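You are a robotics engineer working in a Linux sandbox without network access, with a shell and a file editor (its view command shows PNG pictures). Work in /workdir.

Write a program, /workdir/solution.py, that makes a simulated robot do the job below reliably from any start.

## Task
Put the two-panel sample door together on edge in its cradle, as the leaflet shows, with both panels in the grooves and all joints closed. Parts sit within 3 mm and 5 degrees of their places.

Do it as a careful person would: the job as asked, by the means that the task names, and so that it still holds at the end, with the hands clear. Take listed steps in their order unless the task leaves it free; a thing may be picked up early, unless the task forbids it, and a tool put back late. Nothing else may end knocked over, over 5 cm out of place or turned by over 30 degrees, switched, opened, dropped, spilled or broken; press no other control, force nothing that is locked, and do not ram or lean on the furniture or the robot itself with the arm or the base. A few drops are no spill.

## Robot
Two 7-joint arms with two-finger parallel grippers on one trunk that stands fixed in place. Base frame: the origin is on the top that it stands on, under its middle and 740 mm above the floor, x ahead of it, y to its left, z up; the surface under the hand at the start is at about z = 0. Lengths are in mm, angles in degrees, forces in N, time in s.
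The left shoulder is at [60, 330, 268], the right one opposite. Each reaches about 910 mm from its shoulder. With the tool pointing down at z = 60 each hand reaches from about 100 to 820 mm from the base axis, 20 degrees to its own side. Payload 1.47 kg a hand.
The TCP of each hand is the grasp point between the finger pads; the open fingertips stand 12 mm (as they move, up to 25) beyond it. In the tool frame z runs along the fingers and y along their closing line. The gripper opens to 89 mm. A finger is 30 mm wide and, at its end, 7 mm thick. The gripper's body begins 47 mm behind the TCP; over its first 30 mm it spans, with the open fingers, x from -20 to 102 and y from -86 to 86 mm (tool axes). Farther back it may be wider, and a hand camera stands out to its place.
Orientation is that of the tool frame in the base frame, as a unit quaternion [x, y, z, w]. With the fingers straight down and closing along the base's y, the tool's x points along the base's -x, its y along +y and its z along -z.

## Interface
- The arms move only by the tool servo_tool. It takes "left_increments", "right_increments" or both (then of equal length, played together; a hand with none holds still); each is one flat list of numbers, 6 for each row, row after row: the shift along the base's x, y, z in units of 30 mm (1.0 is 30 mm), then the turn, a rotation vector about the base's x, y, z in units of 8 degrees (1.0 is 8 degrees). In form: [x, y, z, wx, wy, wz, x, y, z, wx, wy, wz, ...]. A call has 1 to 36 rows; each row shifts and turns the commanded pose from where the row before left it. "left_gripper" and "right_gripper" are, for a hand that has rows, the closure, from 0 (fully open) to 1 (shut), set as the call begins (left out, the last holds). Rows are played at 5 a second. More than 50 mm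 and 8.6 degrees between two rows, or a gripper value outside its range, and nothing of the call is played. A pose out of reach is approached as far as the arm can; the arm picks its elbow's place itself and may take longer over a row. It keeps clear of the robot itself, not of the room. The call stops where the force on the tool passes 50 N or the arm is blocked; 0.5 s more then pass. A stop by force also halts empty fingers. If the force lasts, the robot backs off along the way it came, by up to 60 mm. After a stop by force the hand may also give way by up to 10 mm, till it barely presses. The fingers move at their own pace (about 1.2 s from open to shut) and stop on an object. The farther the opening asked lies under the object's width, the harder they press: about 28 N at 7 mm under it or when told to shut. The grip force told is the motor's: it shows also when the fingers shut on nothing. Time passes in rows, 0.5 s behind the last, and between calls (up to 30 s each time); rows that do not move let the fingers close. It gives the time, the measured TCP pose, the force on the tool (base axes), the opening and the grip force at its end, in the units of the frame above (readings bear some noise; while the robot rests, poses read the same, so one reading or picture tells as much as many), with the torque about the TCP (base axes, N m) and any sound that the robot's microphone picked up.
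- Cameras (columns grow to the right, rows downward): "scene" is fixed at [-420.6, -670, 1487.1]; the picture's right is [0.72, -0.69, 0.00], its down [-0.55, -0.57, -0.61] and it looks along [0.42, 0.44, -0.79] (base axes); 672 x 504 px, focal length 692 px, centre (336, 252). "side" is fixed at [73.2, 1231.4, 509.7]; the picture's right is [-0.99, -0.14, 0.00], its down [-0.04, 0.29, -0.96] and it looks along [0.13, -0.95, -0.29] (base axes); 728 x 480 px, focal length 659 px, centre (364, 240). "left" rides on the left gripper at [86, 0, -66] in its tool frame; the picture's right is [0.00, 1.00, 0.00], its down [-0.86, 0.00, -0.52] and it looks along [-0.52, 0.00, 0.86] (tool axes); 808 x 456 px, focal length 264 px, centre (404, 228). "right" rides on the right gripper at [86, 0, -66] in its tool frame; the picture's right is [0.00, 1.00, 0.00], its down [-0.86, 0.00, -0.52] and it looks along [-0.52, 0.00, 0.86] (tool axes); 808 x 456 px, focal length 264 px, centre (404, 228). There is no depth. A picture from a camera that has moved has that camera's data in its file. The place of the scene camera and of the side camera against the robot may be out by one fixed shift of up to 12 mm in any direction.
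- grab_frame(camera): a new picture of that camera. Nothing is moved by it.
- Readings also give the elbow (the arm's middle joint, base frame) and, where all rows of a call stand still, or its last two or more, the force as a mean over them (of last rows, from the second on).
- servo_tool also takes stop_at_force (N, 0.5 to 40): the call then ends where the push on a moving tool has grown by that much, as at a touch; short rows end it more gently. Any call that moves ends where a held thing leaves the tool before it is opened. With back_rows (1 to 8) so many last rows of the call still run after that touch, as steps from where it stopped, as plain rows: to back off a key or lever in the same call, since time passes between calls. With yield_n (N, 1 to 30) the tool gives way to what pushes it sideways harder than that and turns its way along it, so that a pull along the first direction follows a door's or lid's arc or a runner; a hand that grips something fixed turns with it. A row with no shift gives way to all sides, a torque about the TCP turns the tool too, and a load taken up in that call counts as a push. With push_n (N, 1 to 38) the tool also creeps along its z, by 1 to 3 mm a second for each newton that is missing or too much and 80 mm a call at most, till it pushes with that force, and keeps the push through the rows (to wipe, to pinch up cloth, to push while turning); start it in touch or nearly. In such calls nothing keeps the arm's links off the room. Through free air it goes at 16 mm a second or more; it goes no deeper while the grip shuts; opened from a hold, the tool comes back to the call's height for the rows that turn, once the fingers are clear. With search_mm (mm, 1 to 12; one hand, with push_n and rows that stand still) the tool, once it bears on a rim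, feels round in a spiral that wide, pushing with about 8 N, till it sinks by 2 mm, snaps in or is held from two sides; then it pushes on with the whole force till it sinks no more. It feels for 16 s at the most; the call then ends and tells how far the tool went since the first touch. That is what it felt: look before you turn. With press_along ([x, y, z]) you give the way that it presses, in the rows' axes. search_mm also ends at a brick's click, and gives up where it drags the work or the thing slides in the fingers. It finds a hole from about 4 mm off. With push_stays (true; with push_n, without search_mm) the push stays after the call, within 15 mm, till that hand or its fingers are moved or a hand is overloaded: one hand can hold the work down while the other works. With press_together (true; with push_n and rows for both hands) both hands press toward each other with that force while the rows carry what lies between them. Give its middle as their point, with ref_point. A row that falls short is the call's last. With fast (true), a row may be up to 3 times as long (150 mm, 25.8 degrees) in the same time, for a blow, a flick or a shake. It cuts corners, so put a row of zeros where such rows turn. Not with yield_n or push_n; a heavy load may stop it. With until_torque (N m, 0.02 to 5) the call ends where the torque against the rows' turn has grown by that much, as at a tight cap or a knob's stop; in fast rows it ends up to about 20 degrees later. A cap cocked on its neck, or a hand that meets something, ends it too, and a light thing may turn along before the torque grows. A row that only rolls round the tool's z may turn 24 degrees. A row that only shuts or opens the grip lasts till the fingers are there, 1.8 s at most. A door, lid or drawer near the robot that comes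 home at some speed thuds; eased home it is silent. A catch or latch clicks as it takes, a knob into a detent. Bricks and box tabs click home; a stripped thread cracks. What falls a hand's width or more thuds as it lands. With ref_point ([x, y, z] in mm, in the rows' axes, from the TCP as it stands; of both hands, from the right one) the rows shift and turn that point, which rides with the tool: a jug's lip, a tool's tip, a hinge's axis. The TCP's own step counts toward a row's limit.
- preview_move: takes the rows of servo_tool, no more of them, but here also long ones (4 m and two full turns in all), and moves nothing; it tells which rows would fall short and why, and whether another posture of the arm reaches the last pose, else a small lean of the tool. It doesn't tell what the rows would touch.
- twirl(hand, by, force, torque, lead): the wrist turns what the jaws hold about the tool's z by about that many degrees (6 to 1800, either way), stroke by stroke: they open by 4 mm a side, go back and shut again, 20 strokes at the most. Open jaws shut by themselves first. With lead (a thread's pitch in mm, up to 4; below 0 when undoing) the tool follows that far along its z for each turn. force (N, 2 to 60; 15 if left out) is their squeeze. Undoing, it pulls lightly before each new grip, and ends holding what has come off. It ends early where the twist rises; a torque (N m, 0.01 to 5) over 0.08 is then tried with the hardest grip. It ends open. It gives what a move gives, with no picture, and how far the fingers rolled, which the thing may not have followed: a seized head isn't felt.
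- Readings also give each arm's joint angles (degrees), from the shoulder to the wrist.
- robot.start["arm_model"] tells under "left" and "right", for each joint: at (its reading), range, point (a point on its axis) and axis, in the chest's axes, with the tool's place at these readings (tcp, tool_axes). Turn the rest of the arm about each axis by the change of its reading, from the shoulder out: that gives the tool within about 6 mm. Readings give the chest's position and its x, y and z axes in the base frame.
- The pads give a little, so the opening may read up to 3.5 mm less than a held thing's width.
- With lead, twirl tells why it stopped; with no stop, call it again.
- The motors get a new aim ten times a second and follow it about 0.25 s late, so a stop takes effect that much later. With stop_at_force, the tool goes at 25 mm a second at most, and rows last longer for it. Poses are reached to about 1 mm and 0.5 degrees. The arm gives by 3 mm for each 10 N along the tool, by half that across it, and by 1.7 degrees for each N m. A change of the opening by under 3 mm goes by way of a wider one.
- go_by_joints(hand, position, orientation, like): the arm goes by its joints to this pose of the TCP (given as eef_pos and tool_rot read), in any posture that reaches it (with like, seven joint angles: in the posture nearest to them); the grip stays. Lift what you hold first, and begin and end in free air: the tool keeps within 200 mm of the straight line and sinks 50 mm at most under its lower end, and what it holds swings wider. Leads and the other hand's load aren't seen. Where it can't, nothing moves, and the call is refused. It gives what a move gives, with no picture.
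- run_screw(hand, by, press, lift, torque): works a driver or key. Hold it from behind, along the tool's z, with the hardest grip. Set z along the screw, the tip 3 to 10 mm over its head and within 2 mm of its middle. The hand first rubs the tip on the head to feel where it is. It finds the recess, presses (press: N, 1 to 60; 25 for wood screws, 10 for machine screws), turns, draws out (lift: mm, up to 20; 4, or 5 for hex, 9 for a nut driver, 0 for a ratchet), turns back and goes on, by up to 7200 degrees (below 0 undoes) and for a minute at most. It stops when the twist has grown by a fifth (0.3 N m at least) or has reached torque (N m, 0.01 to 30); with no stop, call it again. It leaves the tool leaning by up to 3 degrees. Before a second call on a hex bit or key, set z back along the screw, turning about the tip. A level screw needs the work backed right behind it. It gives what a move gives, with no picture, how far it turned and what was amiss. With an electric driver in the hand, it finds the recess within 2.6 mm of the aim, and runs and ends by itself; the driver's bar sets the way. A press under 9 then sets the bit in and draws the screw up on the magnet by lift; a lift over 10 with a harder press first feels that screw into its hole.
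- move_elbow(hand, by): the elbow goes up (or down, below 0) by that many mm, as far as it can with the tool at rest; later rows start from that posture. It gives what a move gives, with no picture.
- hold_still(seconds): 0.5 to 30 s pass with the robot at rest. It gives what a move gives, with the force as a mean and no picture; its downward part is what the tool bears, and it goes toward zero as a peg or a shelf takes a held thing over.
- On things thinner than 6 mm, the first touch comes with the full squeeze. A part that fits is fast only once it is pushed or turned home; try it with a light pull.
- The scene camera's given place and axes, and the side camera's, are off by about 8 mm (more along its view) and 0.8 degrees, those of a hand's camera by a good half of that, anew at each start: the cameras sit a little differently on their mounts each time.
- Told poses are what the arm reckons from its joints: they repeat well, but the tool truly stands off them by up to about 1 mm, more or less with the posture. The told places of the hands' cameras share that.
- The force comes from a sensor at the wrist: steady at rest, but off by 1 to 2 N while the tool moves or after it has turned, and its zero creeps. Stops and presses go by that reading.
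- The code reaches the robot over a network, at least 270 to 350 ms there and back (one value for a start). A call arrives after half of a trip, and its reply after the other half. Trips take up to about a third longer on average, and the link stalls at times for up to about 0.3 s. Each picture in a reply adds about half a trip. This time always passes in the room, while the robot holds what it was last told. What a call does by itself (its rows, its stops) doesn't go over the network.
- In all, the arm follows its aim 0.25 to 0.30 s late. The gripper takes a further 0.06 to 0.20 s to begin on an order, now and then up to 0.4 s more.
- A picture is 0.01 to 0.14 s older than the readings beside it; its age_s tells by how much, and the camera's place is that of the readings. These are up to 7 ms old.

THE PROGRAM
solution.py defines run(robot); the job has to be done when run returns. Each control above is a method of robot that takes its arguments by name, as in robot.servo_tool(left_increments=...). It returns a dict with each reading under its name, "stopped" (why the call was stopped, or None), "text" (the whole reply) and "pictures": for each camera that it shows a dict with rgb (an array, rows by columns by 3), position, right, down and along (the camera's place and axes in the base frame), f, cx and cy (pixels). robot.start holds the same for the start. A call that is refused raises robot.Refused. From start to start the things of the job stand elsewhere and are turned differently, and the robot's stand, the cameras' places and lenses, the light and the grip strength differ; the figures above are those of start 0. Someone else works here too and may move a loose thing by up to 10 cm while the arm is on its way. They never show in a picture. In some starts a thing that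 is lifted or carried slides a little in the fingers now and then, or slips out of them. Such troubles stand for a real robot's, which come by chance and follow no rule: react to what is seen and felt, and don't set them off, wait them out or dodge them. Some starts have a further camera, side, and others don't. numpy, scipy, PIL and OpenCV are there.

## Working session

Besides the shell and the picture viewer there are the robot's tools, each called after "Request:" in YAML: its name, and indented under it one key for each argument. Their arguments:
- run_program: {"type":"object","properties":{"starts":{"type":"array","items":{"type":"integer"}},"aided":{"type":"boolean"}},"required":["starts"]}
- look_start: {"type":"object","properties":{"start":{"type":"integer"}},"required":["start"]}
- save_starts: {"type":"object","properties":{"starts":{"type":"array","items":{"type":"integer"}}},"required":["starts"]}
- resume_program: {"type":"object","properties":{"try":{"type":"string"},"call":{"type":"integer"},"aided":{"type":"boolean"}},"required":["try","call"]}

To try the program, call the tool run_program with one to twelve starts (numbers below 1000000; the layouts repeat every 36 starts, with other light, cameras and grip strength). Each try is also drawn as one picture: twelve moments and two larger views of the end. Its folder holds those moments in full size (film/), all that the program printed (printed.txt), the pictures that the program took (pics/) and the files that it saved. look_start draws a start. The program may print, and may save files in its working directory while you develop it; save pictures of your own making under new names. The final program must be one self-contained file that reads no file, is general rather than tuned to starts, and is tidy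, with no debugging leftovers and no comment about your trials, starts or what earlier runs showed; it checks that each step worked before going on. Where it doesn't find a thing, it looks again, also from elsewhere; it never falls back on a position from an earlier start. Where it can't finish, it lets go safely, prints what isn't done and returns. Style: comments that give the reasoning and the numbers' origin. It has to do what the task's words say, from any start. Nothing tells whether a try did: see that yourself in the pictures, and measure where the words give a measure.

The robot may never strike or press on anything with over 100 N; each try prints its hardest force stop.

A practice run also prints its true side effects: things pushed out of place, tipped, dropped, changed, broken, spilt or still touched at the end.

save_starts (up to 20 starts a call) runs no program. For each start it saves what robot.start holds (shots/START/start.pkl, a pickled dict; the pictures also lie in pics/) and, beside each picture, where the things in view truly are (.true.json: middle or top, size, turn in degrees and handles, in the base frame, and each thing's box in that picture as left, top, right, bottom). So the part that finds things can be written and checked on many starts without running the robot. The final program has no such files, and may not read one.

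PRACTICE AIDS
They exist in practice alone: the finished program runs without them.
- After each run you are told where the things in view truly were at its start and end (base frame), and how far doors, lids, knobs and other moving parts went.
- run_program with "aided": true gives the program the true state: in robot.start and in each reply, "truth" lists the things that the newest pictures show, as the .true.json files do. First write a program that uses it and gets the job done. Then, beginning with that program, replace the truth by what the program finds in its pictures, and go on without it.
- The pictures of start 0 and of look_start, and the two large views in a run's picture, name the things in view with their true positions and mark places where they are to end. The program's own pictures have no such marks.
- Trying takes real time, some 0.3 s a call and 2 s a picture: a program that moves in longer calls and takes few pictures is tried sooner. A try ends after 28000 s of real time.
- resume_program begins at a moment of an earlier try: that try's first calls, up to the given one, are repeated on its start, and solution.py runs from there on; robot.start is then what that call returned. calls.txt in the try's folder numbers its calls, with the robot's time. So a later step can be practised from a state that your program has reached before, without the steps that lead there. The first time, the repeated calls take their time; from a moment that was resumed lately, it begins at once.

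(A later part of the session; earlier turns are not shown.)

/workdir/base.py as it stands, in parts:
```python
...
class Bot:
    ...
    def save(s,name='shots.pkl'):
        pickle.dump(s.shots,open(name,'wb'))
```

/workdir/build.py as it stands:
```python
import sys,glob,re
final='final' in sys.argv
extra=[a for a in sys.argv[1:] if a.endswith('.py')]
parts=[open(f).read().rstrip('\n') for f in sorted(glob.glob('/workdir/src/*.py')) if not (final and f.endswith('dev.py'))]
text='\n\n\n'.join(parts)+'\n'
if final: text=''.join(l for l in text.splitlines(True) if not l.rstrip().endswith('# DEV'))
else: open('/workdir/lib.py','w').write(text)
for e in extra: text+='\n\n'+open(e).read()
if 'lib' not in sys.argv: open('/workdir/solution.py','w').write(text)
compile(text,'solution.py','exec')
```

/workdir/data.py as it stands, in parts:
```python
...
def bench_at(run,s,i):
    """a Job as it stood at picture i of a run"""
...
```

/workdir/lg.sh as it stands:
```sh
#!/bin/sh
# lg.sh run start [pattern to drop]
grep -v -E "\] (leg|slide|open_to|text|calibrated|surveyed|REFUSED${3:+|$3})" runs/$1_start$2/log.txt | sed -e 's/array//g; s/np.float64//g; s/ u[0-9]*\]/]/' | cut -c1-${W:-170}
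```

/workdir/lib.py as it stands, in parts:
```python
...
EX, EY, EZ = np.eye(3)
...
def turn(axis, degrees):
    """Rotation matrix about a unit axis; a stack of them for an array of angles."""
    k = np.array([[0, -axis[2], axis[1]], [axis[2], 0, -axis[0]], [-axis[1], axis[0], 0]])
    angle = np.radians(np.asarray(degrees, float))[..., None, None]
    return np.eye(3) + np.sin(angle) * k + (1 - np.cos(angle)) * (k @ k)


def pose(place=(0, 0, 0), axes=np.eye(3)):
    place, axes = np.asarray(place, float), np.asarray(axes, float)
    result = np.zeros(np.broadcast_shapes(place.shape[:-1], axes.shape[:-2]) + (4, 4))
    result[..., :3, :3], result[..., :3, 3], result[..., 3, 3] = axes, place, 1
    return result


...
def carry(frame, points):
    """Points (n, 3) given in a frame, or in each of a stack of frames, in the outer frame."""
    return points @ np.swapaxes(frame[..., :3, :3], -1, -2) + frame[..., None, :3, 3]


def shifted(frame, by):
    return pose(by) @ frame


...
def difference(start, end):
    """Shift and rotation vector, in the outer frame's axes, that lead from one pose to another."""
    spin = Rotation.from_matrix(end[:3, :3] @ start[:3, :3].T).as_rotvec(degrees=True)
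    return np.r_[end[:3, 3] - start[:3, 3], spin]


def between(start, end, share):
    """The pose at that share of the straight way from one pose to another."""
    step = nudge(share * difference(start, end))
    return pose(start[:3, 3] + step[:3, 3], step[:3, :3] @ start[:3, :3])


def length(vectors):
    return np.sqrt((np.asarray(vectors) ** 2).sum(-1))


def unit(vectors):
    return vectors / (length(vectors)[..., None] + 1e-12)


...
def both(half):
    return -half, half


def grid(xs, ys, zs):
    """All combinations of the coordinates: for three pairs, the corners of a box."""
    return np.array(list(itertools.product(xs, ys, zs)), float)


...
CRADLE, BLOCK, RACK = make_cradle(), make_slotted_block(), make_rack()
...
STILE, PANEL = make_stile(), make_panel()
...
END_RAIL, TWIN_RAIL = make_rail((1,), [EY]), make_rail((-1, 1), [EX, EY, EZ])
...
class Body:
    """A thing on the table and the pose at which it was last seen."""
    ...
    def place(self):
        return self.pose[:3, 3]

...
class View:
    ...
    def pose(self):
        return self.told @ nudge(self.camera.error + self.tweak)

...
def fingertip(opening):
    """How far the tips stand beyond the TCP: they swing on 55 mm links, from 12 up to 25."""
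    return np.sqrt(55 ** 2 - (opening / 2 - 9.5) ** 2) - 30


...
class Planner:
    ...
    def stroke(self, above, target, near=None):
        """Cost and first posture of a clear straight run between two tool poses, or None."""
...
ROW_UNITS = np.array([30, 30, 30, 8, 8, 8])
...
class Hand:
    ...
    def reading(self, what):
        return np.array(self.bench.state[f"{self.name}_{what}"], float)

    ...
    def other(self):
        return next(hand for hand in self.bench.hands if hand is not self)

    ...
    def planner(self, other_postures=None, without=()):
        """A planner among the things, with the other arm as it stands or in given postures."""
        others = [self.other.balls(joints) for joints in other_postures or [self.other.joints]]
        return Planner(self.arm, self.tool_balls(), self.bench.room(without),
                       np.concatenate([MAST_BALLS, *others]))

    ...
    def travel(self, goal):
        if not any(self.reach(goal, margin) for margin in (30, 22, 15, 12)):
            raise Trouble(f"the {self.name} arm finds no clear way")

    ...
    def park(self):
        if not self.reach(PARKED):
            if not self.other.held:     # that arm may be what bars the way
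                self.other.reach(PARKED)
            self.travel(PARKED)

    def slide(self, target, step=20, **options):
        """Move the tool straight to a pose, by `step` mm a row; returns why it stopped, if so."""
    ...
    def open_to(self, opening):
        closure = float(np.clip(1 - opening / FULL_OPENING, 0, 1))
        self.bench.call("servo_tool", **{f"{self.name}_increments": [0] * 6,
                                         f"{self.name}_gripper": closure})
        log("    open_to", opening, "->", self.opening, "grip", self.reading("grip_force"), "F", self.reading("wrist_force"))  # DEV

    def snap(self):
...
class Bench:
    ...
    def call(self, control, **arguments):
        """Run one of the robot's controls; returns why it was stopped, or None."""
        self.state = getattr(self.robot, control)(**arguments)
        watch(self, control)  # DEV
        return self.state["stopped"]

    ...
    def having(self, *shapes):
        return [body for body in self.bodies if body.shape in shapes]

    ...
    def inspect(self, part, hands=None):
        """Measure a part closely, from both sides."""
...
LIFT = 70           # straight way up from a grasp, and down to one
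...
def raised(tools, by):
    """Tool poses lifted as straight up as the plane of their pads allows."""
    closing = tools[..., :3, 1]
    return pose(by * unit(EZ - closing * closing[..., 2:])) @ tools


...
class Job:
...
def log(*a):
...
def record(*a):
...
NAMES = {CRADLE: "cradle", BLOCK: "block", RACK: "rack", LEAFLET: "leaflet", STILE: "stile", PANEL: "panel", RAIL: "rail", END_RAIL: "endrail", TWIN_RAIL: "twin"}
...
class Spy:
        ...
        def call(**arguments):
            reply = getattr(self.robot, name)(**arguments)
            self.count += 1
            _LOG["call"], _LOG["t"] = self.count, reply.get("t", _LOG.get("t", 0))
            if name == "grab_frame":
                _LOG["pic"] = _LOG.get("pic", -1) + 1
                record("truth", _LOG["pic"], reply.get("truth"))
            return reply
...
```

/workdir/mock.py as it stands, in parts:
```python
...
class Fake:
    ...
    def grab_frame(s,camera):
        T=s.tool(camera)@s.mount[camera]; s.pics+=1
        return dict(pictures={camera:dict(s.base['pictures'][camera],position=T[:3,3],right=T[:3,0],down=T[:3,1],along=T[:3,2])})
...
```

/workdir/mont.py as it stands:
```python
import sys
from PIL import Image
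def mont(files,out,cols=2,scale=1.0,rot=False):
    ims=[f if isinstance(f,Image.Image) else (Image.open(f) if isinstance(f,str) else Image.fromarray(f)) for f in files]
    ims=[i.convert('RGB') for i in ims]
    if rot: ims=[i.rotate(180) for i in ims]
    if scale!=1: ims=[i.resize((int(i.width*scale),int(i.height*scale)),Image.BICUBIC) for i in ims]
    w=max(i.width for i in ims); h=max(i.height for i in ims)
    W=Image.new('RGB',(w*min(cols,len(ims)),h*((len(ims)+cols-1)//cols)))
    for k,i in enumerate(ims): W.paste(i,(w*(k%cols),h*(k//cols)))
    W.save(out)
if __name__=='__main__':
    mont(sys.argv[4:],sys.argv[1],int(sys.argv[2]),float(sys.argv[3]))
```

Request:
run_program:
  starts: [10]
  aided: true

```text
start 10: the program ran to its end; ended at 288 s after 126 calls; force stops 0; side effects: none; picture: runs/018_start10/film.png
truly, at the start (base frame, mm): grooved door stile middle [259.0, 621.0, 23.0], turned -90.0 degrees; grooved door stile middle [201.0, 161.0, 23.0], turned -107.0 degrees; door end rail middle [422.0, 661.0, 36.0], turned -17.0 degrees; twin-grooved door rail middle [193.0, 494.0, 10.0], turned -2.0 degrees; door end rail middle [60.0, 508.0, 10.0], turned -53.0 degrees; small primed panel middle [320.0, 50.0, 78.0], turned -90.0 degrees; small primed panel middle [390.0, 50.0, 78.0], turned -90.0 degrees; leaflet middle [557.0, 30.0, 133.0], turned -83.0 degrees
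truly, at the end (base frame, mm): grooved door stile middle [259.0, 621.0, 23.0], turned -90.0 degrees; grooved door stile middle [201.0, 161.0, 23.0], turned -107.0 degrees; door end rail middle [422.0, 661.0, 36.0], turned -17.0 degrees; twin-grooved door rail middle [193.0, 494.0, 10.0], turned -2.0 degrees; door end rail middle [60.0, 508.0, 10.0], turned -53.0 degrees; small primed panel middle [326.0, 50.0, 78.0], turned -90.0 degrees; small primed panel middle [315.0, -131.0, 3.0], turned 86.0 degrees
```

```bash
cd /workdir && W=900 ./lg.sh 018 10 | tail -8; tail -3 runs/018_start10/calls.txt | cut -c1-150; grep surveyed runs/018_start10/log.txt | cut -c1-330; ls runs/018_start10/pics | tail -14 | tr '\n' ' '
```

```text
[c118 p30 t269] doubt panel [320.22 50.04 79.24] 1 68 214 [ 1.73 0.57 -0.48 -0.01 0.05 -0.11]
[c118 p30 t269] doubt panel [395.31 43.91 77.29] 1 83 189 [ 1.27 0.08 -0.28 0.03 0.35 0.25]
[c121 p31 t273] doubt panel [320.22 50.04 79.24] 1 75 166 [ 0.48 -1. -0.09 0.05 0. 0.02]
[c121 p31 t273] doubt panel [395.31 43.91 77.29] 1 52 175 [-0.08 -0.16 0.1 0.02 -0.07 0.07]
[c121 p31 t273] doubt panel [395.31 43.91 77.29] 5 254 805 [ 0.13 -0.12 0.12 0.03 -0.14 0.07]
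[c121 p31 t273] FORGET panel [395.31 43.91 77.29]
[c121 p31 t273] searched [([320.22, 50.04])] ('panel', ([320.2, 50. , 79.2])) ('stile', ([259.2, 621.1, 22.2])) ('stile', ([200.9, 161. , 22.5])) ('rail', ([193.4, 494.4, 9.2])) ('rail', ([422.3, 660.7, 35.2])) ('rail', ([ 59.8, 507.8, 9.3])) ('panel', ([ 314.3, -131.3, 3.9]))
[c126 p32 t287] end
124 285.6 s hold_still
125 285.9 s grab_frame
126 287.4 s hold_still
[c63 p17 t145 u43] surveyed [array([ 5.47, -0.97, -2.72, 0.12, -0.41, 0.28]), array([ 1.48, -0.2 , 2.59, 0.21, 0.15, -0.12])] [[ -54.91 -200.14] [ 725.09 959.86]] ('cradle', array([325., 370., -0.])) ('leaflet', array([460.8, 17.3, 0. ])) ('block', array([375. , 668.8, -0. ])) ('rack', array([354.6, 50. , -0. ])) ('panel', array
132_right.json 132_right.png 135_right.json 135_right.png 139_right.json 139_right.png 142_right.json 142_right.png 145_right.json 145_right.png 149_right.json 149_right.png 153_left.json 153_left.png 
```

```bash
cd /workdir && cat > mkresume.py <<'E'
"""python3 mkresume.py RUN START PIC -> x_state.py with resumed(robot) -> Job"""
from data import *
import base64
run,s,i=sys.argv[1],sys.argv[2],int(sys.argv[3])
job,V=bench_at(run,s,i); b=job.bench
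st={k:v for k,v in b.robot.start.items() if k!='truth'}
data=dict(start=st,cams={h.name:(h.camera.error,h.camera.table_warmth) for h in b.hands},
  bodies=[(NAMES[x.shape],x.pose) for x in b.bodies],extent=b.extent,fences=b.fences)
def plain(x):
    if isinstance(x,dict): return {k:plain(v) for k,v in x.items()}
    if isinstance(x,(list,tuple)): return [plain(v) for v in x]
    if isinstance(x,(np.ndarray,np.generic)): return x.tolist()
    return x
open('x_state.py','w').write('STATE = '+repr(plain(data))+'''
def resumed(robot):
    now = robot.start
    spy = Spy.__new__(Spy)
    spy.robot, spy.start, spy.Refused, spy.count = robot, STATE["start"], robot.Refused, 0
    record("start", spy.start, spy.start["pictures"])
    job = Job(spy); bench = job.bench; bench.state = now
    shapes = {v: k for k, v in NAMES.items()}
    for hand in bench.hands:
        hand.aim = hand.tool
        hand.camera.error, hand.camera.table_warmth = map(np.array, STATE["cams"][hand.name])
    bench.bodies = [Body(shapes[n], np.array(p)) for n, p in STATE["bodies"]]
    for b in bench.having(END_RAIL, TWIN_RAIL):
        b.grooves = np.array([2.0 if b.shape is TWIN_RAIL else -2, 2])
    bench.cradle, bench.extent, bench.surveyed = bench.bodies[0], np.array(STATE["extent"]), True
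    bench.fences = [tuple(map(np.array, f)) for f in STATE["fences"]]
    log("surveyed", [h.camera.error for h in bench.hands])
    return job
''')
for n,p in data['bodies']:
    if n=='panel': print(p.round(2))
E
python3 mkresume.py 018 10 32
cat > x.py <<'E'
def run(robot):
    job = resumed(robot); bench = job.bench
    part = [p for p in bench.having(PANEL) if p.place[2] < 20][0]
    bench.inspect(part)
    log(part.pose)
    hand = bench.hands[1]
    hand.other.park()
    corners = grid([0], both(58), both(72))
    c = corners[carry(part.pose, corners)[:, :2].sum(1).argmin()]
    inward = -part.pose[:3, :3] @ unit(np.sign(c)); inward = unit(inward * (1, 1, 0))
    corner = carry(part.pose, c[None])[0] * (1, 1, 0)
    width = 40
    tool = None
    for sign in both(1):
        x = sign * inward
        t = pose(corner + (width / 2 - 15) * inward + (fingertip(width) + 1.5) * EZ, np.c_[x, np.cross(-EZ, x), -EZ])
        s = hand.planner(without=[part]).stroke(raised(t, LIFT), t)
        if s and (tool is None or s[0] < best[0]):
            tool, best = t, s
    hand.open_to(width + 12)
    hand.travel(best[1])
    hand.slide(tool, 5, stop_at_force=5)
    hand.snap()
    hand.open_to(width - 12)
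    hand.snap()
    for i in range(3):
        hand.slide(raised(hand.aim, 10), 3)
        hand.snap()
E
python3 build.py x_state.py x.py
```

```text
[[ -1.     0.    -0.04 320.22]
 [ -0.    -1.     0.    50.04]
 [ -0.04   0.     1.    79.24]
 [  0.     0.     0.     1.  ]]
[[  -0.      0.06   -1.    314.32]
 [   0.      1.      0.06 -131.29]
 [   1.     -0.     -0.      3.92]
 [   0.      0.      0.      1.  ]]
```

Request:
resume_program:
  try: "018_start10"
  call: 126
  aided: true

```text
start 10: the program ran to its end; ended at 333 s after 29 calls; force stops 0; side effects: none; picture: runs/019_start10/film.png
truly, at the start (base frame, mm): grooved door stile middle [259.0, 621.0, 23.0], turned -90.0 degrees; grooved door stile middle [201.0, 161.0, 23.0], turned -107.0 degrees; door end rail middle [422.0, 661.0, 36.0], turned -17.0 degrees; twin-grooved door rail middle [193.0, 494.0, 10.0], turned -2.0 degrees; door end rail middle [60.0, 508.0, 10.0], turned -53.0 degrees; small primed panel middle [320.0, 50.0, 78.0], turned -90.0 degrees; small primed panel middle [390.0, 50.0, 78.0], turned -90.0 degrees; leaflet middle [557.0, 30.0, 133.0], turned -83.0 degrees
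truly, at the end (base frame, mm): grooved door stile middle [259.0, 621.0, 23.0], turned -90.0 degrees; grooved door stile middle [201.0, 161.0, 23.0], turned -107.0 degrees; door end rail middle [422.0, 661.0, 36.0], turned -17.0 degrees; twin-grooved door rail middle [193.0, 494.0, 10.0], turned -2.0 degrees; door end rail middle [60.0, 508.0, 10.0], turned -53.0 degrees; small primed panel middle [326.0, 50.0, 78.0], turned -90.0 degrees; small primed panel middle [319.0, -128.0, 3.0], turned 86.0 degrees; drilled jig plate middle [324.0, -375.0, 16.0], turned -90.0 degrees; thick washer middle [240.0, -395.0, 24.0], turned -90.0 degrees; thick washer middle [240.0, -445.0, 24.0], turned -90.0 degrees; leaflet middle [557.0, 30.0, 133.0], turned -83.0 degrees
```

```bash
cd /workdir && grep -v "leg\|doubt" runs/019_start10/log.txt | cut -c1-190; cat mont.py; python3 - <<'E'
from data import *
fs=sorted(glob.glob('runs/019_start10/pics/*right.png'))[-5:]
ims=[np.array(Image.open(f).convert('RGB'))[120:420,254:554] for f in fs[:3]]
Image.fromarray(np.hstack(ims)).resize((1350,450)).save('v/a.png')
E
```

```text
[c0 p-1 t0 u0] surveyed [array([ 5.47, -0.97, -2.72, 0.12, -0.41, 0.28]), array([ 1.48, -0.2 , 2.59, 0.21, 0.15, -0.12])]
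[c9 p1 t303 u3] recheck panel 2 [ 314.32 -131.29 3.92] (array([ 0.15, -0.5 , -0.55, 0.23, 0.06, -0.05]), np.float64(0.87))
[c9 p1 t303 u3] [[ 0. 0.06 -1. 314.46] [ -0. 1. 0.06 -131.79] [ 1. 0. 0. 3.37] [ 0. 0. 0. 1. ]]
[c10 p1 t305 u3] open_to 52 -> 52.10 grip 0.0 F [ 0.6 0.9 -1. ]
[c15 p1 t317 u3] slide right [ -0. 0. -70. -0. 0. 0.] left [ 0.1 -0.1 0.3 0.2 -0.2 0. ] F [-0.5 -0.2 0.2] open 52.10
[c18 p2 t320 u3] open_to 28 -> 27.90 grip 0.7 F [-0.6 -0.3 0.2]
[c21 p3 t324 u3] slide right [ 0. 0. 10. 0. 0. 0.] left [ 0. 0.1 0.4 0. -0.1 0.1] F [ 0. -0.2 -0.1] open 27.90
[c24 p4 t327 u3] slide right [ 0. 0. 10. 0. 0. 0.] left [-0.2 0.3 0.5 0. -0.1 0. ] F [-0.2 -0.1 -0.2] open 27.90
[c27 p5 t330 u4] slide right [ 0. 0. 10. 0. 0. 0.] left [-0.1 0.6 0.6 0. -0.1 0. ] F [-0.6 0.5 -0.3] open 27.90
import sys
from PIL import Image
def mont(files,out,cols=2,scale=1.0,rot=False):
    ims=[f if isinstance(f,Image.Image) else (Image.open(f) if isinstance(f,str) else Image.fromarray(f)) for f in files]
    ims=[i.convert('RGB') for i in ims]
    if rot: ims=[i.rotate(180) for i in ims]
    if scale!=1: ims=[i.resize((int(i.width*scale),int(i.height*scale)),Image.BICUBIC) for i in ims]
    w=max(i.width for i in ims); h=max(i.height for i in ims)
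    W=Image.new('RGB',(w*min(cols,len(ims)),h*((len(ims)+cols-1)//cols)))
    for k,i in enumerate(ims): W.paste(i,(w*(k%cols),h*(k//cols)))
    W.save(out)
if __name__=='__main__':
    mont(sys.argv[4:],sys.argv[1],int(sys.argv[2]),float(sys.argv[3]))
```

View /workdir/v/a.png

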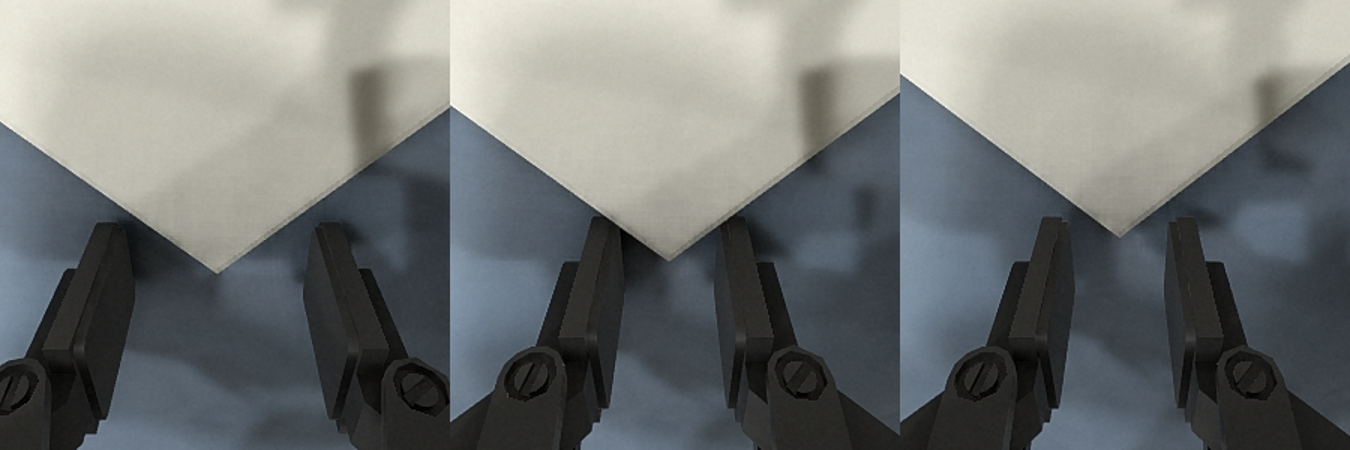

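```bash
cd /workdir && cat > x.py <<'E'
def truly(hand):
    hand.bench.call("hold_still", seconds=0.5)
    r = hand.bench.robot.grab_frame(camera=hand.name)
    t = r["truth"]; t = t["things"] if isinstance(t, dict) and "things" in t else t
    log("   TRUE", [(x["centre"], x.get("turn")) for x in t if "panel" in x["name"] and x["centre"][1] < 0])

def pressed(hand, poses, push, along=None):
    rows, at = [], poses[0]
    for p in poses[1:]:
        rows += (difference(at, p) / ROW_UNITS).tolist(); at = p
    extra = {} if along is None else {"press_along": list(map(float, along))}
    stop = hand.bench.call("servo_tool", **{f"{hand.name}_increments": rows}, push_n=push, **extra)
    log("  pressed", difference(at, hand.tool), hand.reading("wrist_force"), stop, hand.bench.state["text"][:300])
    hand.aim = hand.tool

def run(robot):
    job = resumed(robot); bench = job.bench
    part = [p for p in bench.having(PANEL) if p.place[2] < 20][0]
    hand = bench.hands[1]
    rack = bench.having(RACK)[0]
    y = unit(part.pose[:3, 2] * (1, 1, 0))
    start = pose(part.place * (1, 1, 0) + (6 + fingertip(60)) * EZ, np.c_[np.cross(y, -EZ), y, -EZ])
    end = pose((rack.place[0], rack.place[1] - 70 - 72 - 10, start[2, 3]), np.c_[np.cross(EY, -EZ), EY, -EZ])
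    s = hand.planner(without=[part]).stroke(raised(start, LIFT), start)
    hand.open_to(60)
    hand.travel(s[1])
    hand.slide(shifted(start, -4 * EZ), 4, stop_at_force=3)
    mid = pose(start[:3, 3], end[:3, :3])
    pressed(hand, [between(start, mid, k / 18) for k in range(19)] + [between(mid, end, k / 8) for k in range(1, 9)], 4)
    hand.slide(raised(hand.aim, 50))
    truly(hand)
    log("wanted", end[:3, 3])
    hand.open_to(89)
    bench.call("hold_still", seconds=0.5)
E
python3 build.py x_state.py x.py
```

```text
(no output)
```

Request:
resume_program:
  try: "018_start10"
  call: 126
  aided: true

```text
start 10: the program ran to its end; ended at 316 s after 13 calls; force stops 0; side effects: none; picture: runs/020_start10/film.png
truly, at the start (base frame, mm): grooved door stile middle [259.0, 621.0, 23.0], turned -90.0 degrees; grooved door stile middle [201.0, 161.0, 23.0], turned -107.0 degrees; door end rail middle [422.0, 661.0, 36.0], turned -17.0 degrees; twin-grooved door rail middle [193.0, 494.0, 10.0], turned -2.0 degrees; door end rail middle [60.0, 508.0, 10.0], turned -53.0 degrees; small primed panel middle [320.0, 50.0, 78.0], turned -90.0 degrees; small primed panel middle [390.0, 50.0, 78.0], turned -90.0 degrees; leaflet middle [557.0, 30.0, 133.0], turned -83.0 degrees
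truly, at the end (base frame, mm): grooved door stile middle [259.0, 621.0, 23.0], turned -90.0 degrees; grooved door stile middle [201.0, 161.0, 23.0], turned -107.0 degrees; door end rail middle [422.0, 661.0, 36.0], turned -17.0 degrees; twin-grooved door rail middle [193.0, 494.0, 10.0], turned -2.0 degrees; door end rail middle [60.0, 508.0, 10.0], turned -53.0 degrees; small primed panel middle [326.0, 50.0, 78.0], turned -90.0 degrees; small primed panel middle [354.0, -102.0, 3.0], turned 86.0 degrees; leaflet middle [557.0, 30.0, 133.0], turned -83.0 degrees; drilled jig plate middle [324.0, -375.0, 16.0], turned -90.0 degrees; thick washer middle [240.0, -395.0, 24.0], turned -90.0 degrees; thick washer middle [240.0, -445.0, 24.0], turned -90.0 degrees
```

```bash
cd /workdir && grep -v "leg\|doubt\|surveyed" runs/020_start10/log.txt | cut -c1-520; tail -2 runs/020_start10/calls.txt
```

```text
[c1 p-1 t289 u0] open_to 60 -> 60.10 grip 0.2 F [ 0. 1. -0.5]
[c7 p-1 t304 u1] text {} t: 304.1 left_eef_pos: [137.4, 618.7, 437.0] left_tool_rot: [0.792, 0.61, 0.0, 0.001] left_wrist_force: [-0.4, 0.1, 0.6] left_torque: [-0.02, -0.04, -0.01] left_opening: 88.7 left_grip_force: 0.1 left_joint angles: [-72.1, -29.9, -1.9, 109.9, -0.8, 100.1, 1.3]
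[c7 p-1 t304 u1] slide right [ 0. -0. -74. -0. -0. -0.] left [ 0.4 -0.2 -3.9 -0.2 0. -0.2] F [0.2 0.3 0. ] open 60.10 stopped in row 19 (right hand): the force on the tool changed by as much as was asked; the commanded pose now lies on the row's line, as far along as the tool got
[c8 p-1 t310 u1] pressed [-0.24 0.02 -0.04 -0.11 0.11 -0.11] [-0.6 -2.4 4.7] None t: 310.1 left_eef_pos: [137.4, 618.7, 437.0] left_tool_rot: [0.792, 0.61, 0.0, 0.002] left_wrist_force: [-0.2, 0.2, 0.7] left_torque: [-0.05, -0.01, 0.0] left_opening: 88.7 left_grip_force: 0.1 left_joint angles: [-72.1, -29.9, -1.9, 109.9, -0.8, 100.1, 1.3] left_elbow: [26.9, 235.2, 548.0] right_ee
[c9 p-1 t311 u1] slide right [ 0. 0.1 50. 0. 0. 0. ] left [ 0.4 0.4 0.5 -0.1 0.1 -0.1] F [ 0.6 -0.8 0.1] open 60.10
[c11 p0 t312 u1] TRUE [([354.0, -102.0, 3.0], None)]
[c11 p0 t312 u1] wanted [ 354.64 -102.02 27.04]
[c12 p0 t314 u1] open_to 89 -> 88.70 grip 0.1 F [ 0.8 -0.9 0.7]
138 314.8 s servo_tool
139 316.1 s hold_still
```

```bash
cd /workdir && cp $(ls runs/020_start10/pics/*right.png | tail -1) v/a.png
```

```text
(no output)
```

View /workdir/v/a.png

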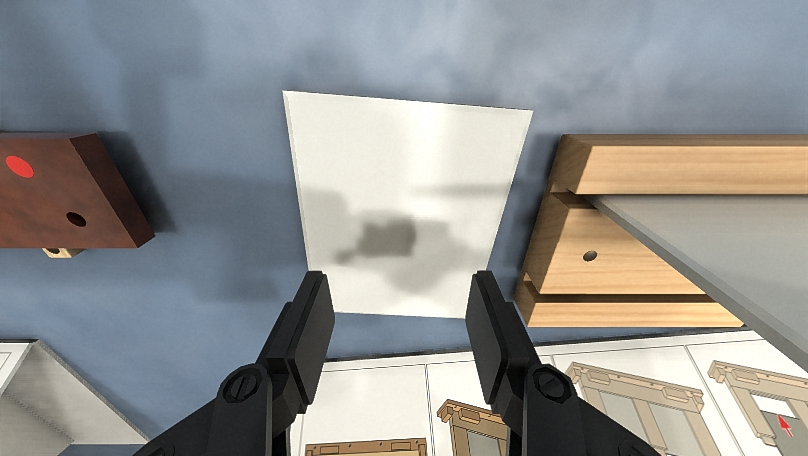

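```bash
cd /workdir && sed -i '/^def run(robot)/,$d' x.py && sed -i 's/, hand.bench.state\["text"\]\[:300\])/)/' x.py && cp x.py x_util.py && cat > x.py <<'E'
def run(robot):
    job = resumed(robot); bench = job.bench
    hand = bench.hands[1]
    d, L, lam = EY, 116, 4.5
    axes = turn(np.cross(d, EZ), lam) @ np.c_[np.cross(d, -EZ), d, -EZ]
    at = lambda p: pose(p, axes) @ pose((0, 44.4, -fingertip(89)))
    near = np.array([354, -160, 0.])
    hand.slide(at(near - 10 * d + 30 * EZ), 8)
    hand.slide(at(near - 10 * d + 1.5 * EZ), 4, stop_at_force=3)
    hand.slide(at(near + 30 * d + 1.5 * EZ), 2, stop_at_force=4)
    truly(hand)
    hand.slide(shifted(hand.aim, -2 * d), 2)
    pressed(hand, [hand.aim] * 6, 3, -EZ)
    tip = lambda: carry(hand.tool, np.array([[0, -44.4, fingertip(89)]]))[0]
    log("tip", tip())
    pressed(hand, [hand.aim] * 8, 4, d)
    log("tip", tip())
    foot = tip() + L * d
    arc = lambda t: at(foot + L * (EZ * np.sin(np.radians(t)) - d * np.cos(np.radians(t))))
    for a, b in ((0, 15), (15, 30), (30, 45)):
        m = np.radians((a + b) / 2)
        pressed(hand, [arc(t) for t in np.linspace(a, b, 11)], 4, d * np.cos(m) - EZ * np.sin(m))
        log("tip", tip(), length(tip() - foot))
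        truly(hand)
    for k in range(3):
        hand.slide(shifted(hand.aim, 12 * d + 3 * EZ), 2, stop_at_force=10)
        log("tip", tip(), length(tip() - foot))
        truly(hand)
E
python3 build.py x_state.py x_util.py x.py
```

```text
(no output)
```

Request:
resume_program:
  try: "020_start10"
  call: 139
  aided: true

```text
start 10: the program ran to its end; ended at 359 s after 26 calls; force stops 0; side effects: none; picture: runs/021_start10/film.png
truly, at the start (base frame, mm): grooved door stile middle [259.0, 621.0, 23.0], turned -90.0 degrees; grooved door stile middle [201.0, 161.0, 23.0], turned -107.0 degrees; door end rail middle [422.0, 661.0, 36.0], turned -17.0 degrees; twin-grooved door rail middle [193.0, 494.0, 10.0], turned -2.0 degrees; door end rail middle [60.0, 508.0, 10.0], turned -53.0 degrees; small primed panel middle [320.0, 50.0, 78.0], turned -90.0 degrees; small primed panel middle [390.0, 50.0, 78.0], turned -90.0 degrees; leaflet middle [557.0, 30.0, 133.0], turned -83.0 degrees
truly, at the end (base frame, mm): grooved door stile middle [259.0, 621.0, 23.0], turned -90.0 degrees; grooved door stile middle [201.0, 161.0, 23.0], turned -107.0 degrees; door end rail middle [422.0, 661.0, 36.0], turned -17.0 degrees; twin-grooved door rail middle [193.0, 494.0, 10.0], turned -2.0 degrees; door end rail middle [60.0, 508.0, 10.0], turned -53.0 degrees; small primed panel middle [326.0, 50.0, 78.0], turned -90.0 degrees; small primed panel middle [352.0, -83.0, 3.0], turned 90.0 degrees; leaflet middle [557.0, 30.0, 133.0], turned -83.0 degrees; drilled jig plate middle [324.0, -375.0, 16.0], turned -90.0 degrees; thick washer middle [240.0, -395.0, 24.0], turned -90.0 degrees; thick washer middle [240.0, -445.0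, 24.0], turned -90.0 degrees
```

```bash
cd /workdir && grep -v "leg\|doubt\|surveyed\|text" runs/021_start10/log.txt | cut -d' ' -f1,5- | cut -c1-150
```

```text
[c1 slide right [ -0.1 -24.5 -30.6 4.5 0. 0. ] left [ 0. -0.8 0.1 0. 0. 0. ] F [ 0.3 -0.7 1. ] open 88.70
[c2 slide right [ 0. 0. -28.5 0. 0. 0. ] left [-0.2 -0.4 0.3 0. 0.1 0. ] F [0.4 0.1 0. ] open 88.70
[c3 slide right [ 0. 40. 0. 0. 0. 0.] left [-0.6 6.3 0.5 0.3 -0. 0.2] F [-0.1 -0.9 0.4] open 88.70 stopped in row 21 (right hand): the force on the to
[c5 TRUE [([352.0, -78.0, 3.0], None)]
[c6 slide right [ 0. -2. 0. 0. 0. 0.] left [-0.4 0.1 0.4 0.3 -0. 0.2] F [ 0. -0.1 0. ] open 88.70
[c7 pressed [ 0.4 -0.4 -1.67 -0.26 -0. 0.11] [-1.9 -0.5 3.7] None
[c7 tip [ 354.49 -138.76 0.02]
[c8 pressed [ 0.3 2.7 -0.1 -0.23 0.01 -0.23] [ 0.7 -4.6 3.4] None
[c8 tip [ 354.61 -136.12 0.1 ]
[c9 pressed [-0.41 -0.82 -1.09 -0.26 0. -0.11] [-0.1 -3.4 0.5] None
[c9 tip [ 354.11 -133.06 29.22] 116.63
[c11 TRUE [([351.0, -77.0, 17.0], None)]
[c12 pressed [-0.31 -0.81 -0.37 -0.26 0. -0.11] [ 0.8 -3.7 1.4] None
[c12 tip [ 354.21 -121.46 57.92] 116.68
[c14 TRUE [([351.0, -71.0, 31.0], None)]
[c15 pressed [-0.11 -0.74 0.31 -0.26 0. -0.11] [-1.3 -3.4 3. ] None
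[c15 tip [ 354.41 -102.96 82.62] 116.93
[c17 TRUE [([352.0, -62.0, 43.0], None)]
[c18 slide right [ 0. 12. 3. 0. 0. 0.] left [-0.2 6.8 -1.3 0.8 -0. 0.1] F [0.1 0.3 0.1] open 88.70 stopped in row 7 (right hand): the force on the too
[c18 tip [354.52 -97.97 87.53] 117.07
[c20 TRUE [([352.0, -83.0, 3.0], None)]
[c21 slide right [ 0. 12. 3. 0. 0. 0.] left [-0.6 0.3 -2.8 0.7 0.1 0.2] F [ 0. -0.2 0. ] open 88.70
[c21 tip [354.86 -85.54 90.45] 111.55
[c23 TRUE [([352.0, -83.0, 3.0], None)]
[c24 slide right [ 0. 12. 3. 0. 0. 0.] left [-0.6 0.5 -2.1 0.7 -0. 0.2] F [0. 0. 0.] open 88.70
[c24 tip [354.84 -73.74 92.75] 107.05
[c26 TRUE [([352.0, -83.0, 3.0], None)]
```

```bash
cd /workdir && python3 - <<'E'
s=open('x.py').read()
i=s.index('    for a, b in')
s=s[:i]+'''    for a, b in ((0, 20), (20, 40), (40, 55), (55, 65), (65, 75)):
        m = np.radians((a + b) / 2)
        pressed(hand, [arc(t) for t in np.linspace(a, b, 11)], 4, d * np.cos(m) - EZ * np.sin(m))
        log("tip", tip(), length(tip() - foot))
        if a > 30: truly(hand)
'''
open('x.py','w').write(s)
E
python3 build.py x_state.py x_util.py x.py
```

```text
(no output)
```

Request:
resume_program:
  try: "020_start10"
  call: 139
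  aided: true

```text
start 10: the program ran to its end; ended at 350 s after 19 calls; force stops 0; side effects: sd panel2 is still touched; picture: runs/022_start10/film.png
truly, at the start (base frame, mm): grooved door stile middle [259.0, 621.0, 23.0], turned -90.0 degrees; grooved door stile middle [201.0, 161.0, 23.0], turned -107.0 degrees; door end rail middle [422.0, 661.0, 36.0], turned -17.0 degrees; twin-grooved door rail middle [193.0, 494.0, 10.0], turned -2.0 degrees; door end rail middle [60.0, 508.0, 10.0], turned -53.0 degrees; small primed panel middle [320.0, 50.0, 78.0], turned -90.0 degrees; small primed panel middle [390.0, 50.0, 78.0], turned -90.0 degrees; leaflet middle [557.0, 30.0, 133.0], turned -83.0 degrees
truly, at the end (base frame, mm): grooved door stile middle [259.0, 621.0, 23.0], turned -90.0 degrees; grooved door stile middle [201.0, 161.0, 23.0], turned -107.0 degrees; door end rail middle [422.0, 661.0, 36.0], turned -17.0 degrees; twin-grooved door rail middle [193.0, 494.0, 10.0], turned -2.0 degrees; door end rail middle [60.0, 508.0, 10.0], turned -53.0 degrees; small primed panel middle [326.0, 50.0, 78.0], turned -90.0 degrees; small primed panel middle [352.0, -45.0, 54.0], turned 90.0 degrees; leaflet middle [557.0, 30.0, 133.0], turned -83.0 degrees; drilled jig plate middle [324.0, -375.0, 16.0], turned -90.0 degrees; thick washer middle [240.0, -395.0, 24.0], turned -90.0 degrees; thick washer middle [240.0, -445.0, 24.0], turned -90.0 degrees
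```

```bash
cd /workdir && grep -v "leg\|doubt\|surveyed\|text" runs/022_start10/log.txt | cut -d' ' -f1,5- | cut -c1-150 | tail -16; python3 - <<'E'
from data import *
fs=sorted(glob.glob('runs/022_start10/pics/*right.png'))[-3:]
ims=[np.array(Image.open(f).convert('RGB'))[170:370,220:420] for f in fs]
Image.fromarray(np.hstack(ims)).resize((1350,450),Image.BICUBIC).save('v/a.png')
E
```

```text
[c7 tip [ 354.5 -138.5 0.15]
[c8 pressed [-0.2 2.4 -0.3 -0.23 0. -0.11] [-0.1 -4. 1.7] None
[c8 tip [ 354.21 -136.16 0.02]
[c9 pressed [-0.01 -1.12 -1.17 -0.14 0. -0.11] [-0.8 -3.9 0.8] None
[c9 tip [ 354.11 -130.33 38.64] 116.74
[c10 pressed [ 0.19 -0.97 -0.36 -0.26 0. -0.11] [-0.7 -4.3 2.7] None
[c10 tip [ 354.31 -110.06 74.42] 116.69
[c11 pressed [ 0.39 -0.19 0.88 -0.14 0. -0.11] [-1. -2.4 2.3] None
[c11 tip [354.51 -86.93 96.04] 116.95
[c13 TRUE [([352.0, -54.0, 49.0], None)]
[c14 pressed [ 0.19 -0.01 0.57 -0.14 0. 0. ] [-1.1 -2.1 3.1] None
[c14 tip [354.4 -69.23 105.84] 116.64
[c16 TRUE [([352.0, -45.0, 54.0], None)]
[c17 pressed [ 0.39 -17.91 -5.74 -0.14 0. 0. ] [-1.1 -2.1 3.2] None
[c17 tip [354.6 -68.13 106.44] 116.73
[c19 TRUE [([352.0, -45.0, 54.0], None)]
```

View /workdir/v/a.png

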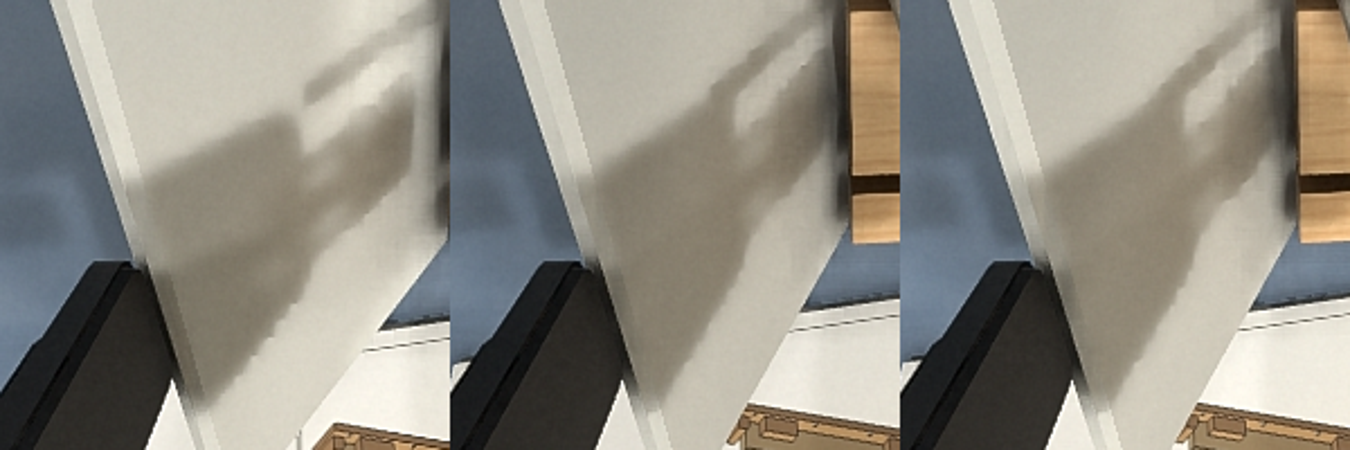

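```bash
cd /workdir && sed -i 's/hand.reading("wrist_force"), stop)/hand.reading("wrist_force"), stop, hand.bench.state["text"].split("chest axes")[-1][55:400])/' x_util.py && cat > x.py <<'E'
def run(robot):
    job = resumed(robot); bench = job.bench
    hand = bench.hands[1]
    d, L = EY, 116
    for variant in (1, 2):
        w = 50 if variant == 2 else 89
        c = np.array([0, w / 2 + 6 if variant == 2 else -44.4, fingertip(w)])
        at = lambda p, lam: pose(p, turn(np.cross(d, EZ), lam) @ np.c_[np.cross(d, -EZ), d, -EZ]) @ pose(-c)
        tip = lambda: carry(hand.tool, c[None])[0]
        near = np.array([354, -160, 0.])
        lam0, h = (0, 2.5) if variant == 2 else (5, 1.5)
        hand.open_to(w)
        hand.slide(at(near - 10 * d + 30 * EZ, lam0), 8)
        hand.slide(at(near - 10 * d + h * EZ, lam0), 4, stop_at_force=3)
        hand.slide(at(near + 30 * d + h * EZ, lam0), 2, stop_at_force=4)
        pressed(hand, [hand.aim] * 8, 4, d)
        log("tip", tip())
        foot = tip() + L * d
        out = lambda t: EZ * np.sin(np.radians(t)) - d * np.cos(np.radians(t))
        steps = [(0, lam0), (20, 10), (40, 25), (55, 40), (65, 55)] + [(68, 65), (70, 75)] * (variant == 1)
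        for a, b in zip(steps, steps[1:]):
            pressed(hand, [at(foot + L * out(t), lam) for t, lam in np.linspace(a, b, 13)], 4, -out((a[0] + b[0]) / 2))
            log("tip", tip(), length(tip() - foot))
            if length(tip() - foot) < L - 8: break
        truly(hand)
        if variant == 1:
            hand.slide(at(foot + (L + 10) * out(25), 30), 3)
        else:
            hand.slide(shifted(hand.aim, 6 * out(65)), 1)
        truly(hand)
E
python3 build.py x_state.py x_util.py x.py
```

```text
(no output)
```

Request:
resume_program:
  try: "020_start10"
  call: 139
  aided: true

```text
start 10: the program ran to its end; ended at 379 s after 26 calls; force stops 0; side effects: none; picture: runs/023_start10/film.png
truly, at the start (base frame, mm): grooved door stile middle [259.0, 621.0, 23.0], turned -90.0 degrees; grooved door stile middle [201.0, 161.0, 23.0], turned -107.0 degrees; door end rail middle [422.0, 661.0, 36.0], turned -17.0 degrees; twin-grooved door rail middle [193.0, 494.0, 10.0], turned -2.0 degrees; door end rail middle [60.0, 508.0, 10.0], turned -53.0 degrees; small primed panel middle [320.0, 50.0, 78.0], turned -90.0 degrees; small primed panel middle [390.0, 50.0, 78.0], turned -90.0 degrees; leaflet middle [557.0, 30.0, 133.0], turned -83.0 degrees
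truly, at the end (base frame, mm): grooved door stile middle [259.0, 621.0, 23.0], turned -90.0 degrees; grooved door stile middle [201.0, 161.0, 23.0], turned -107.0 degrees; door end rail middle [422.0, 661.0, 36.0], turned -17.0 degrees; twin-grooved door rail middle [193.0, 494.0, 10.0], turned -2.0 degrees; door end rail middle [60.0, 508.0, 10.0], turned -53.0 degrees; small primed panel middle [326.0, 50.0, 78.0], turned -90.0 degrees; small primed panel middle [352.0, -81.0, 3.0], turned 90.0 degrees; leaflet middle [557.0, 30.0, 133.0], turned -83.0 degrees; drilled jig plate middle [324.0, -375.0, 16.0], turned -90.0 degrees; thick washer middle [240.0, -395.0, 24.0], turned -90.0 degrees; thick washer middle [240.0, -445.0, 24.0], turned -90.0 degrees
```

```bash
cd /workdir && grep -v "leg\|doubt\|surveyed\|text" runs/023_start10/log.txt | cut -d' ' -f1,5- | cut -c1-250 | grep -v "^.c[1-4] "; python3 - <<'E'
from data import *
fs=sorted(glob.glob('runs/023_start10/pics/*right.png'))[-4:]
ims=[np.array(Image.open(f).convert('RGB'))[100:420,244:564] for f in fs]
Image.fromarray(np.hstack(ims)).save('v/a.png')
E
```

```text
[c5 pressed [ 0.4 0.1 -0.95 -0.3 -0.11 -0. ] [-0.9 -3.2 1.1] None
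[c5 tip [ 354.43 -136.33 0.78]
[c6 pressed [ 0.17 -0.23 0. -0.13 0.02 -0.23] [-0.2 -4.1 1.1] None
[c6 tip [ 354.43 -129.61 40.55] 116.29
[c7 pressed [ 0.87 0.71 0.73 -0.4 -0.31 -0.19] [ 0.3 -5.1 3.5] None
[c7 tip [ 355.35 -108.7 76.32] 116.26
[c8 pressed [ 0.27 2.84 0.04 -0.23 -0.15 0.07] [ 0.8 -1.8 2.1] None
[c8 tip [354.83 -84.18 95.95] 114.60
[c9 pressed [ 0.27 6.67 -5.91 0.03 0.1 0.05] [-0.3 -2.5 3.1] None
[c9 tip [354.64 -62.67 100. ] 107.87
[c11 TRUE [([352.0, -41.0, 55.0], None)]
[c12 slide right [ -0.3 -54.9 -56.5 -25. -0.1 -0. ] left [-0.1 -0.7 1. -0. 0. 0. ] F [-0.2 -0.8 0.2] open 88.70
[c14 TRUE [([352.0, -81.0, 3.0], None)]
[c15 open_to 50 -> 49.90 grip 0.0 F [ 0. -0.6 0.2]
[c16 slide right [ -0.4 -98.7 -34.2 -30. 0. 0. ] left [-0.9 0.2 -0. 0. -0.2 -0.1] F [ 0.2 -0.2 0. ] open 49.90
[c17 slide right [ 0. 0. -27.5 0. 0. 0. ] left [-0.3 0.1 0.2 0. -0.3 -0.1] F [ 0.1 0.1 -0.3] open 49.90
[c18 slide right [ 0. 40. 0. 0. 0. 0.] left [-0.3 0.5 0.3 0.2 -0.3 -0.1] F [-0.8 -2.5 -0.3] open 49.90
[c19 pressed [ 0.4 2.3 -0.27 -0.23 0.23 0.11] [-1.3 -2.7 -0.2] None
[c19 tip [ 354.25 -127.79 2.11]
[c20 pressed [ 0.45 5.48 0.08 -0.02 -0.13 0.22] [-0.5 -2.3 0.6] None
[c20 tip [ 354.61 -115.32 41.85] 110.90
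[c21 pressed [-0.35 14.27 -4.71 -0.29 -0.14 0.09] [-0.3 -0.1 0. ] None
[c21 tip [353.86 -86.42 71.77] 102.09
[c23 TRUE [([352.0, -81.0, 3.0], None)]
[c24 slide right [ 0. -2.5 5.4 0. 0. 0. ] left [-0.7 0.9 0.3 -0. 0.1 0. ] F [-0.6 0.2 -0.2] open 49.90
[c26 TRUE [([352.0, -81.0, 3.0], None)]
```

View /workdir/v/a.png

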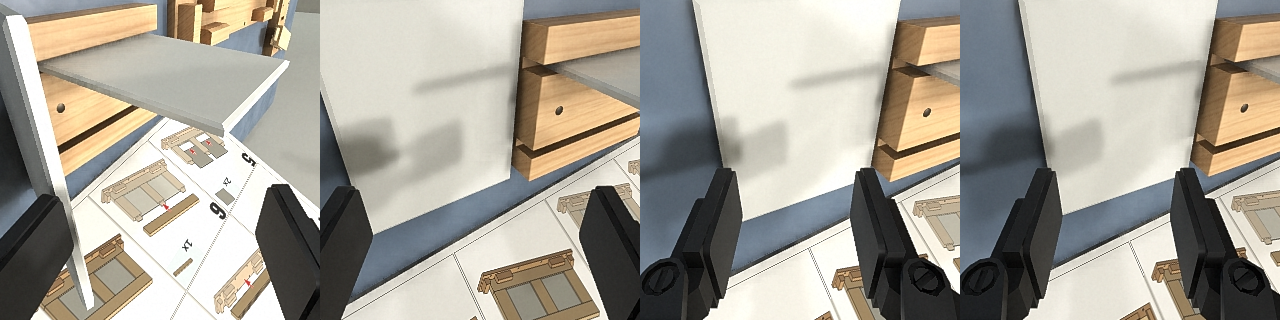

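```bash
cd /workdir && sed -i 's/hand.bench.state\["text"\].split("chest axes")\[-1\]\[55:400\]/[l for l in hand.bench.state["text"].splitlines() if not l.startswith(("left_", "right_", "chest", "t:"))]/' x_util.py && cat > x.py <<'E'
def run(robot):
    job = resumed(robot); bench = job.bench
    hand = bench.hands[1]
    d, L = EY, 116
    c = np.array([15, -44.4, fingertip(89)])
    near = np.array([354 - 15, -160, 0.])
    def at(p, lam, yaw, spin):
        return pose(p, turn(np.cross(d, EZ), lam) @ np.c_[np.cross(d, -EZ), d, -EZ] @ turn(EZ, yaw) @ turn(EY, spin)) @ pose(-c)
    tip = lambda: carry(hand.tool, c[None])[0]
    hand.slide(at(near - 10 * d + 30 * EZ, 5, 8, 0), 8)
    hand.slide(at(near - 10 * d + 2 * EZ, 5, 8, 0), 4, stop_at_force=3)
    hand.slide(at(near + 30 * d + 2 * EZ, 5, 8, 0), 2, stop_at_force=4)
    pressed(hand, [hand.aim] * 8, 4, d)
    log("tip", tip())
    foot = tip() + L * d
    out = lambda t: EZ * np.sin(np.radians(t)) - d * np.cos(np.radians(t))
    steps = [(0, 5, 8, 0), (14, 5, 8, 25), (25, 10, -3, 25)]
    for a, b in zip(steps, steps[1:]):
        pressed(hand, [at(foot + L * out(t), *r) for t, *r in np.linspace(a, b, 15)], 4, -out((a[0] + b[0]) / 2))
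        log("tip", tip(), length(tip() - foot))
        truly(hand)
    hand.slide(at(foot + (L - 2) * out(32), 33, 0, 25), 3, stop_at_force=15)
    hand.slide(at(foot + (L - 25) * out(45), 45, 0, 0), 3, stop_at_force=15)
    truly(hand)
    # close about the resting pad
    for w in (70, 50, 30, 12):
        was = hand.opening
        step = hand.aim[:3, :3] @ (0, (w - was) / 2, fingertip(was) - fingertip(w))
        bench.call("servo_tool", right_increments=(np.r_[step, 0, 0, 0] / 2 / ROW_UNITS).tolist() * 2, right_gripper=1 - w / 89)
        hand.aim = shifted(hand.aim, step)
    hand.open_to(0)
    hand.slide(raised(hand.aim, 40), 5, stop_at_force=15)
    truly(hand)
E
python3 build.py x_state.py x_util.py x.py
```

```text
(no output)
```

Request:
resume_program:
  try: "020_start10"
  call: 139
  aided: true

```text
start 10: the program ran to its end; ended at 358 s after 22 calls; force stops 0; side effects: none; picture: runs/024_start10/film.png
truly, at the start (base frame, mm): grooved door stile middle [259.0, 621.0, 23.0], turned -90.0 degrees; grooved door stile middle [201.0, 161.0, 23.0], turned -107.0 degrees; door end rail middle [422.0, 661.0, 36.0], turned -17.0 degrees; twin-grooved door rail middle [193.0, 494.0, 10.0], turned -2.0 degrees; door end rail middle [60.0, 508.0, 10.0], turned -53.0 degrees; small primed panel middle [320.0, 50.0, 78.0], turned -90.0 degrees; small primed panel middle [390.0, 50.0, 78.0], turned -90.0 degrees; leaflet middle [557.0, 30.0, 133.0], turned -83.0 degrees
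truly, at the end (base frame, mm): grooved door stile middle [259.0, 621.0, 23.0], turned -90.0 degrees; grooved door stile middle [201.0, 161.0, 23.0], turned -107.0 degrees; door end rail middle [422.0, 661.0, 36.0], turned -17.0 degrees; twin-grooved door rail middle [193.0, 494.0, 10.0], turned -2.0 degrees; door end rail middle [60.0, 508.0, 10.0], turned -53.0 degrees; small primed panel middle [326.0, 50.0, 78.0], turned -90.0 degrees; small primed panel middle [358.0, -79.0, 3.0], turned 90.0 degrees; leaflet middle [557.0, 30.0, 133.0], turned -83.0 degrees; drilled jig plate middle [324.0, -375.0, 16.0], turned -90.0 degrees; thick washer middle [240.0, -395.0, 24.0], turned -90.0 degrees; thick washer middle [240.0, -445.0, 24.0], turned -90.0 degrees
```

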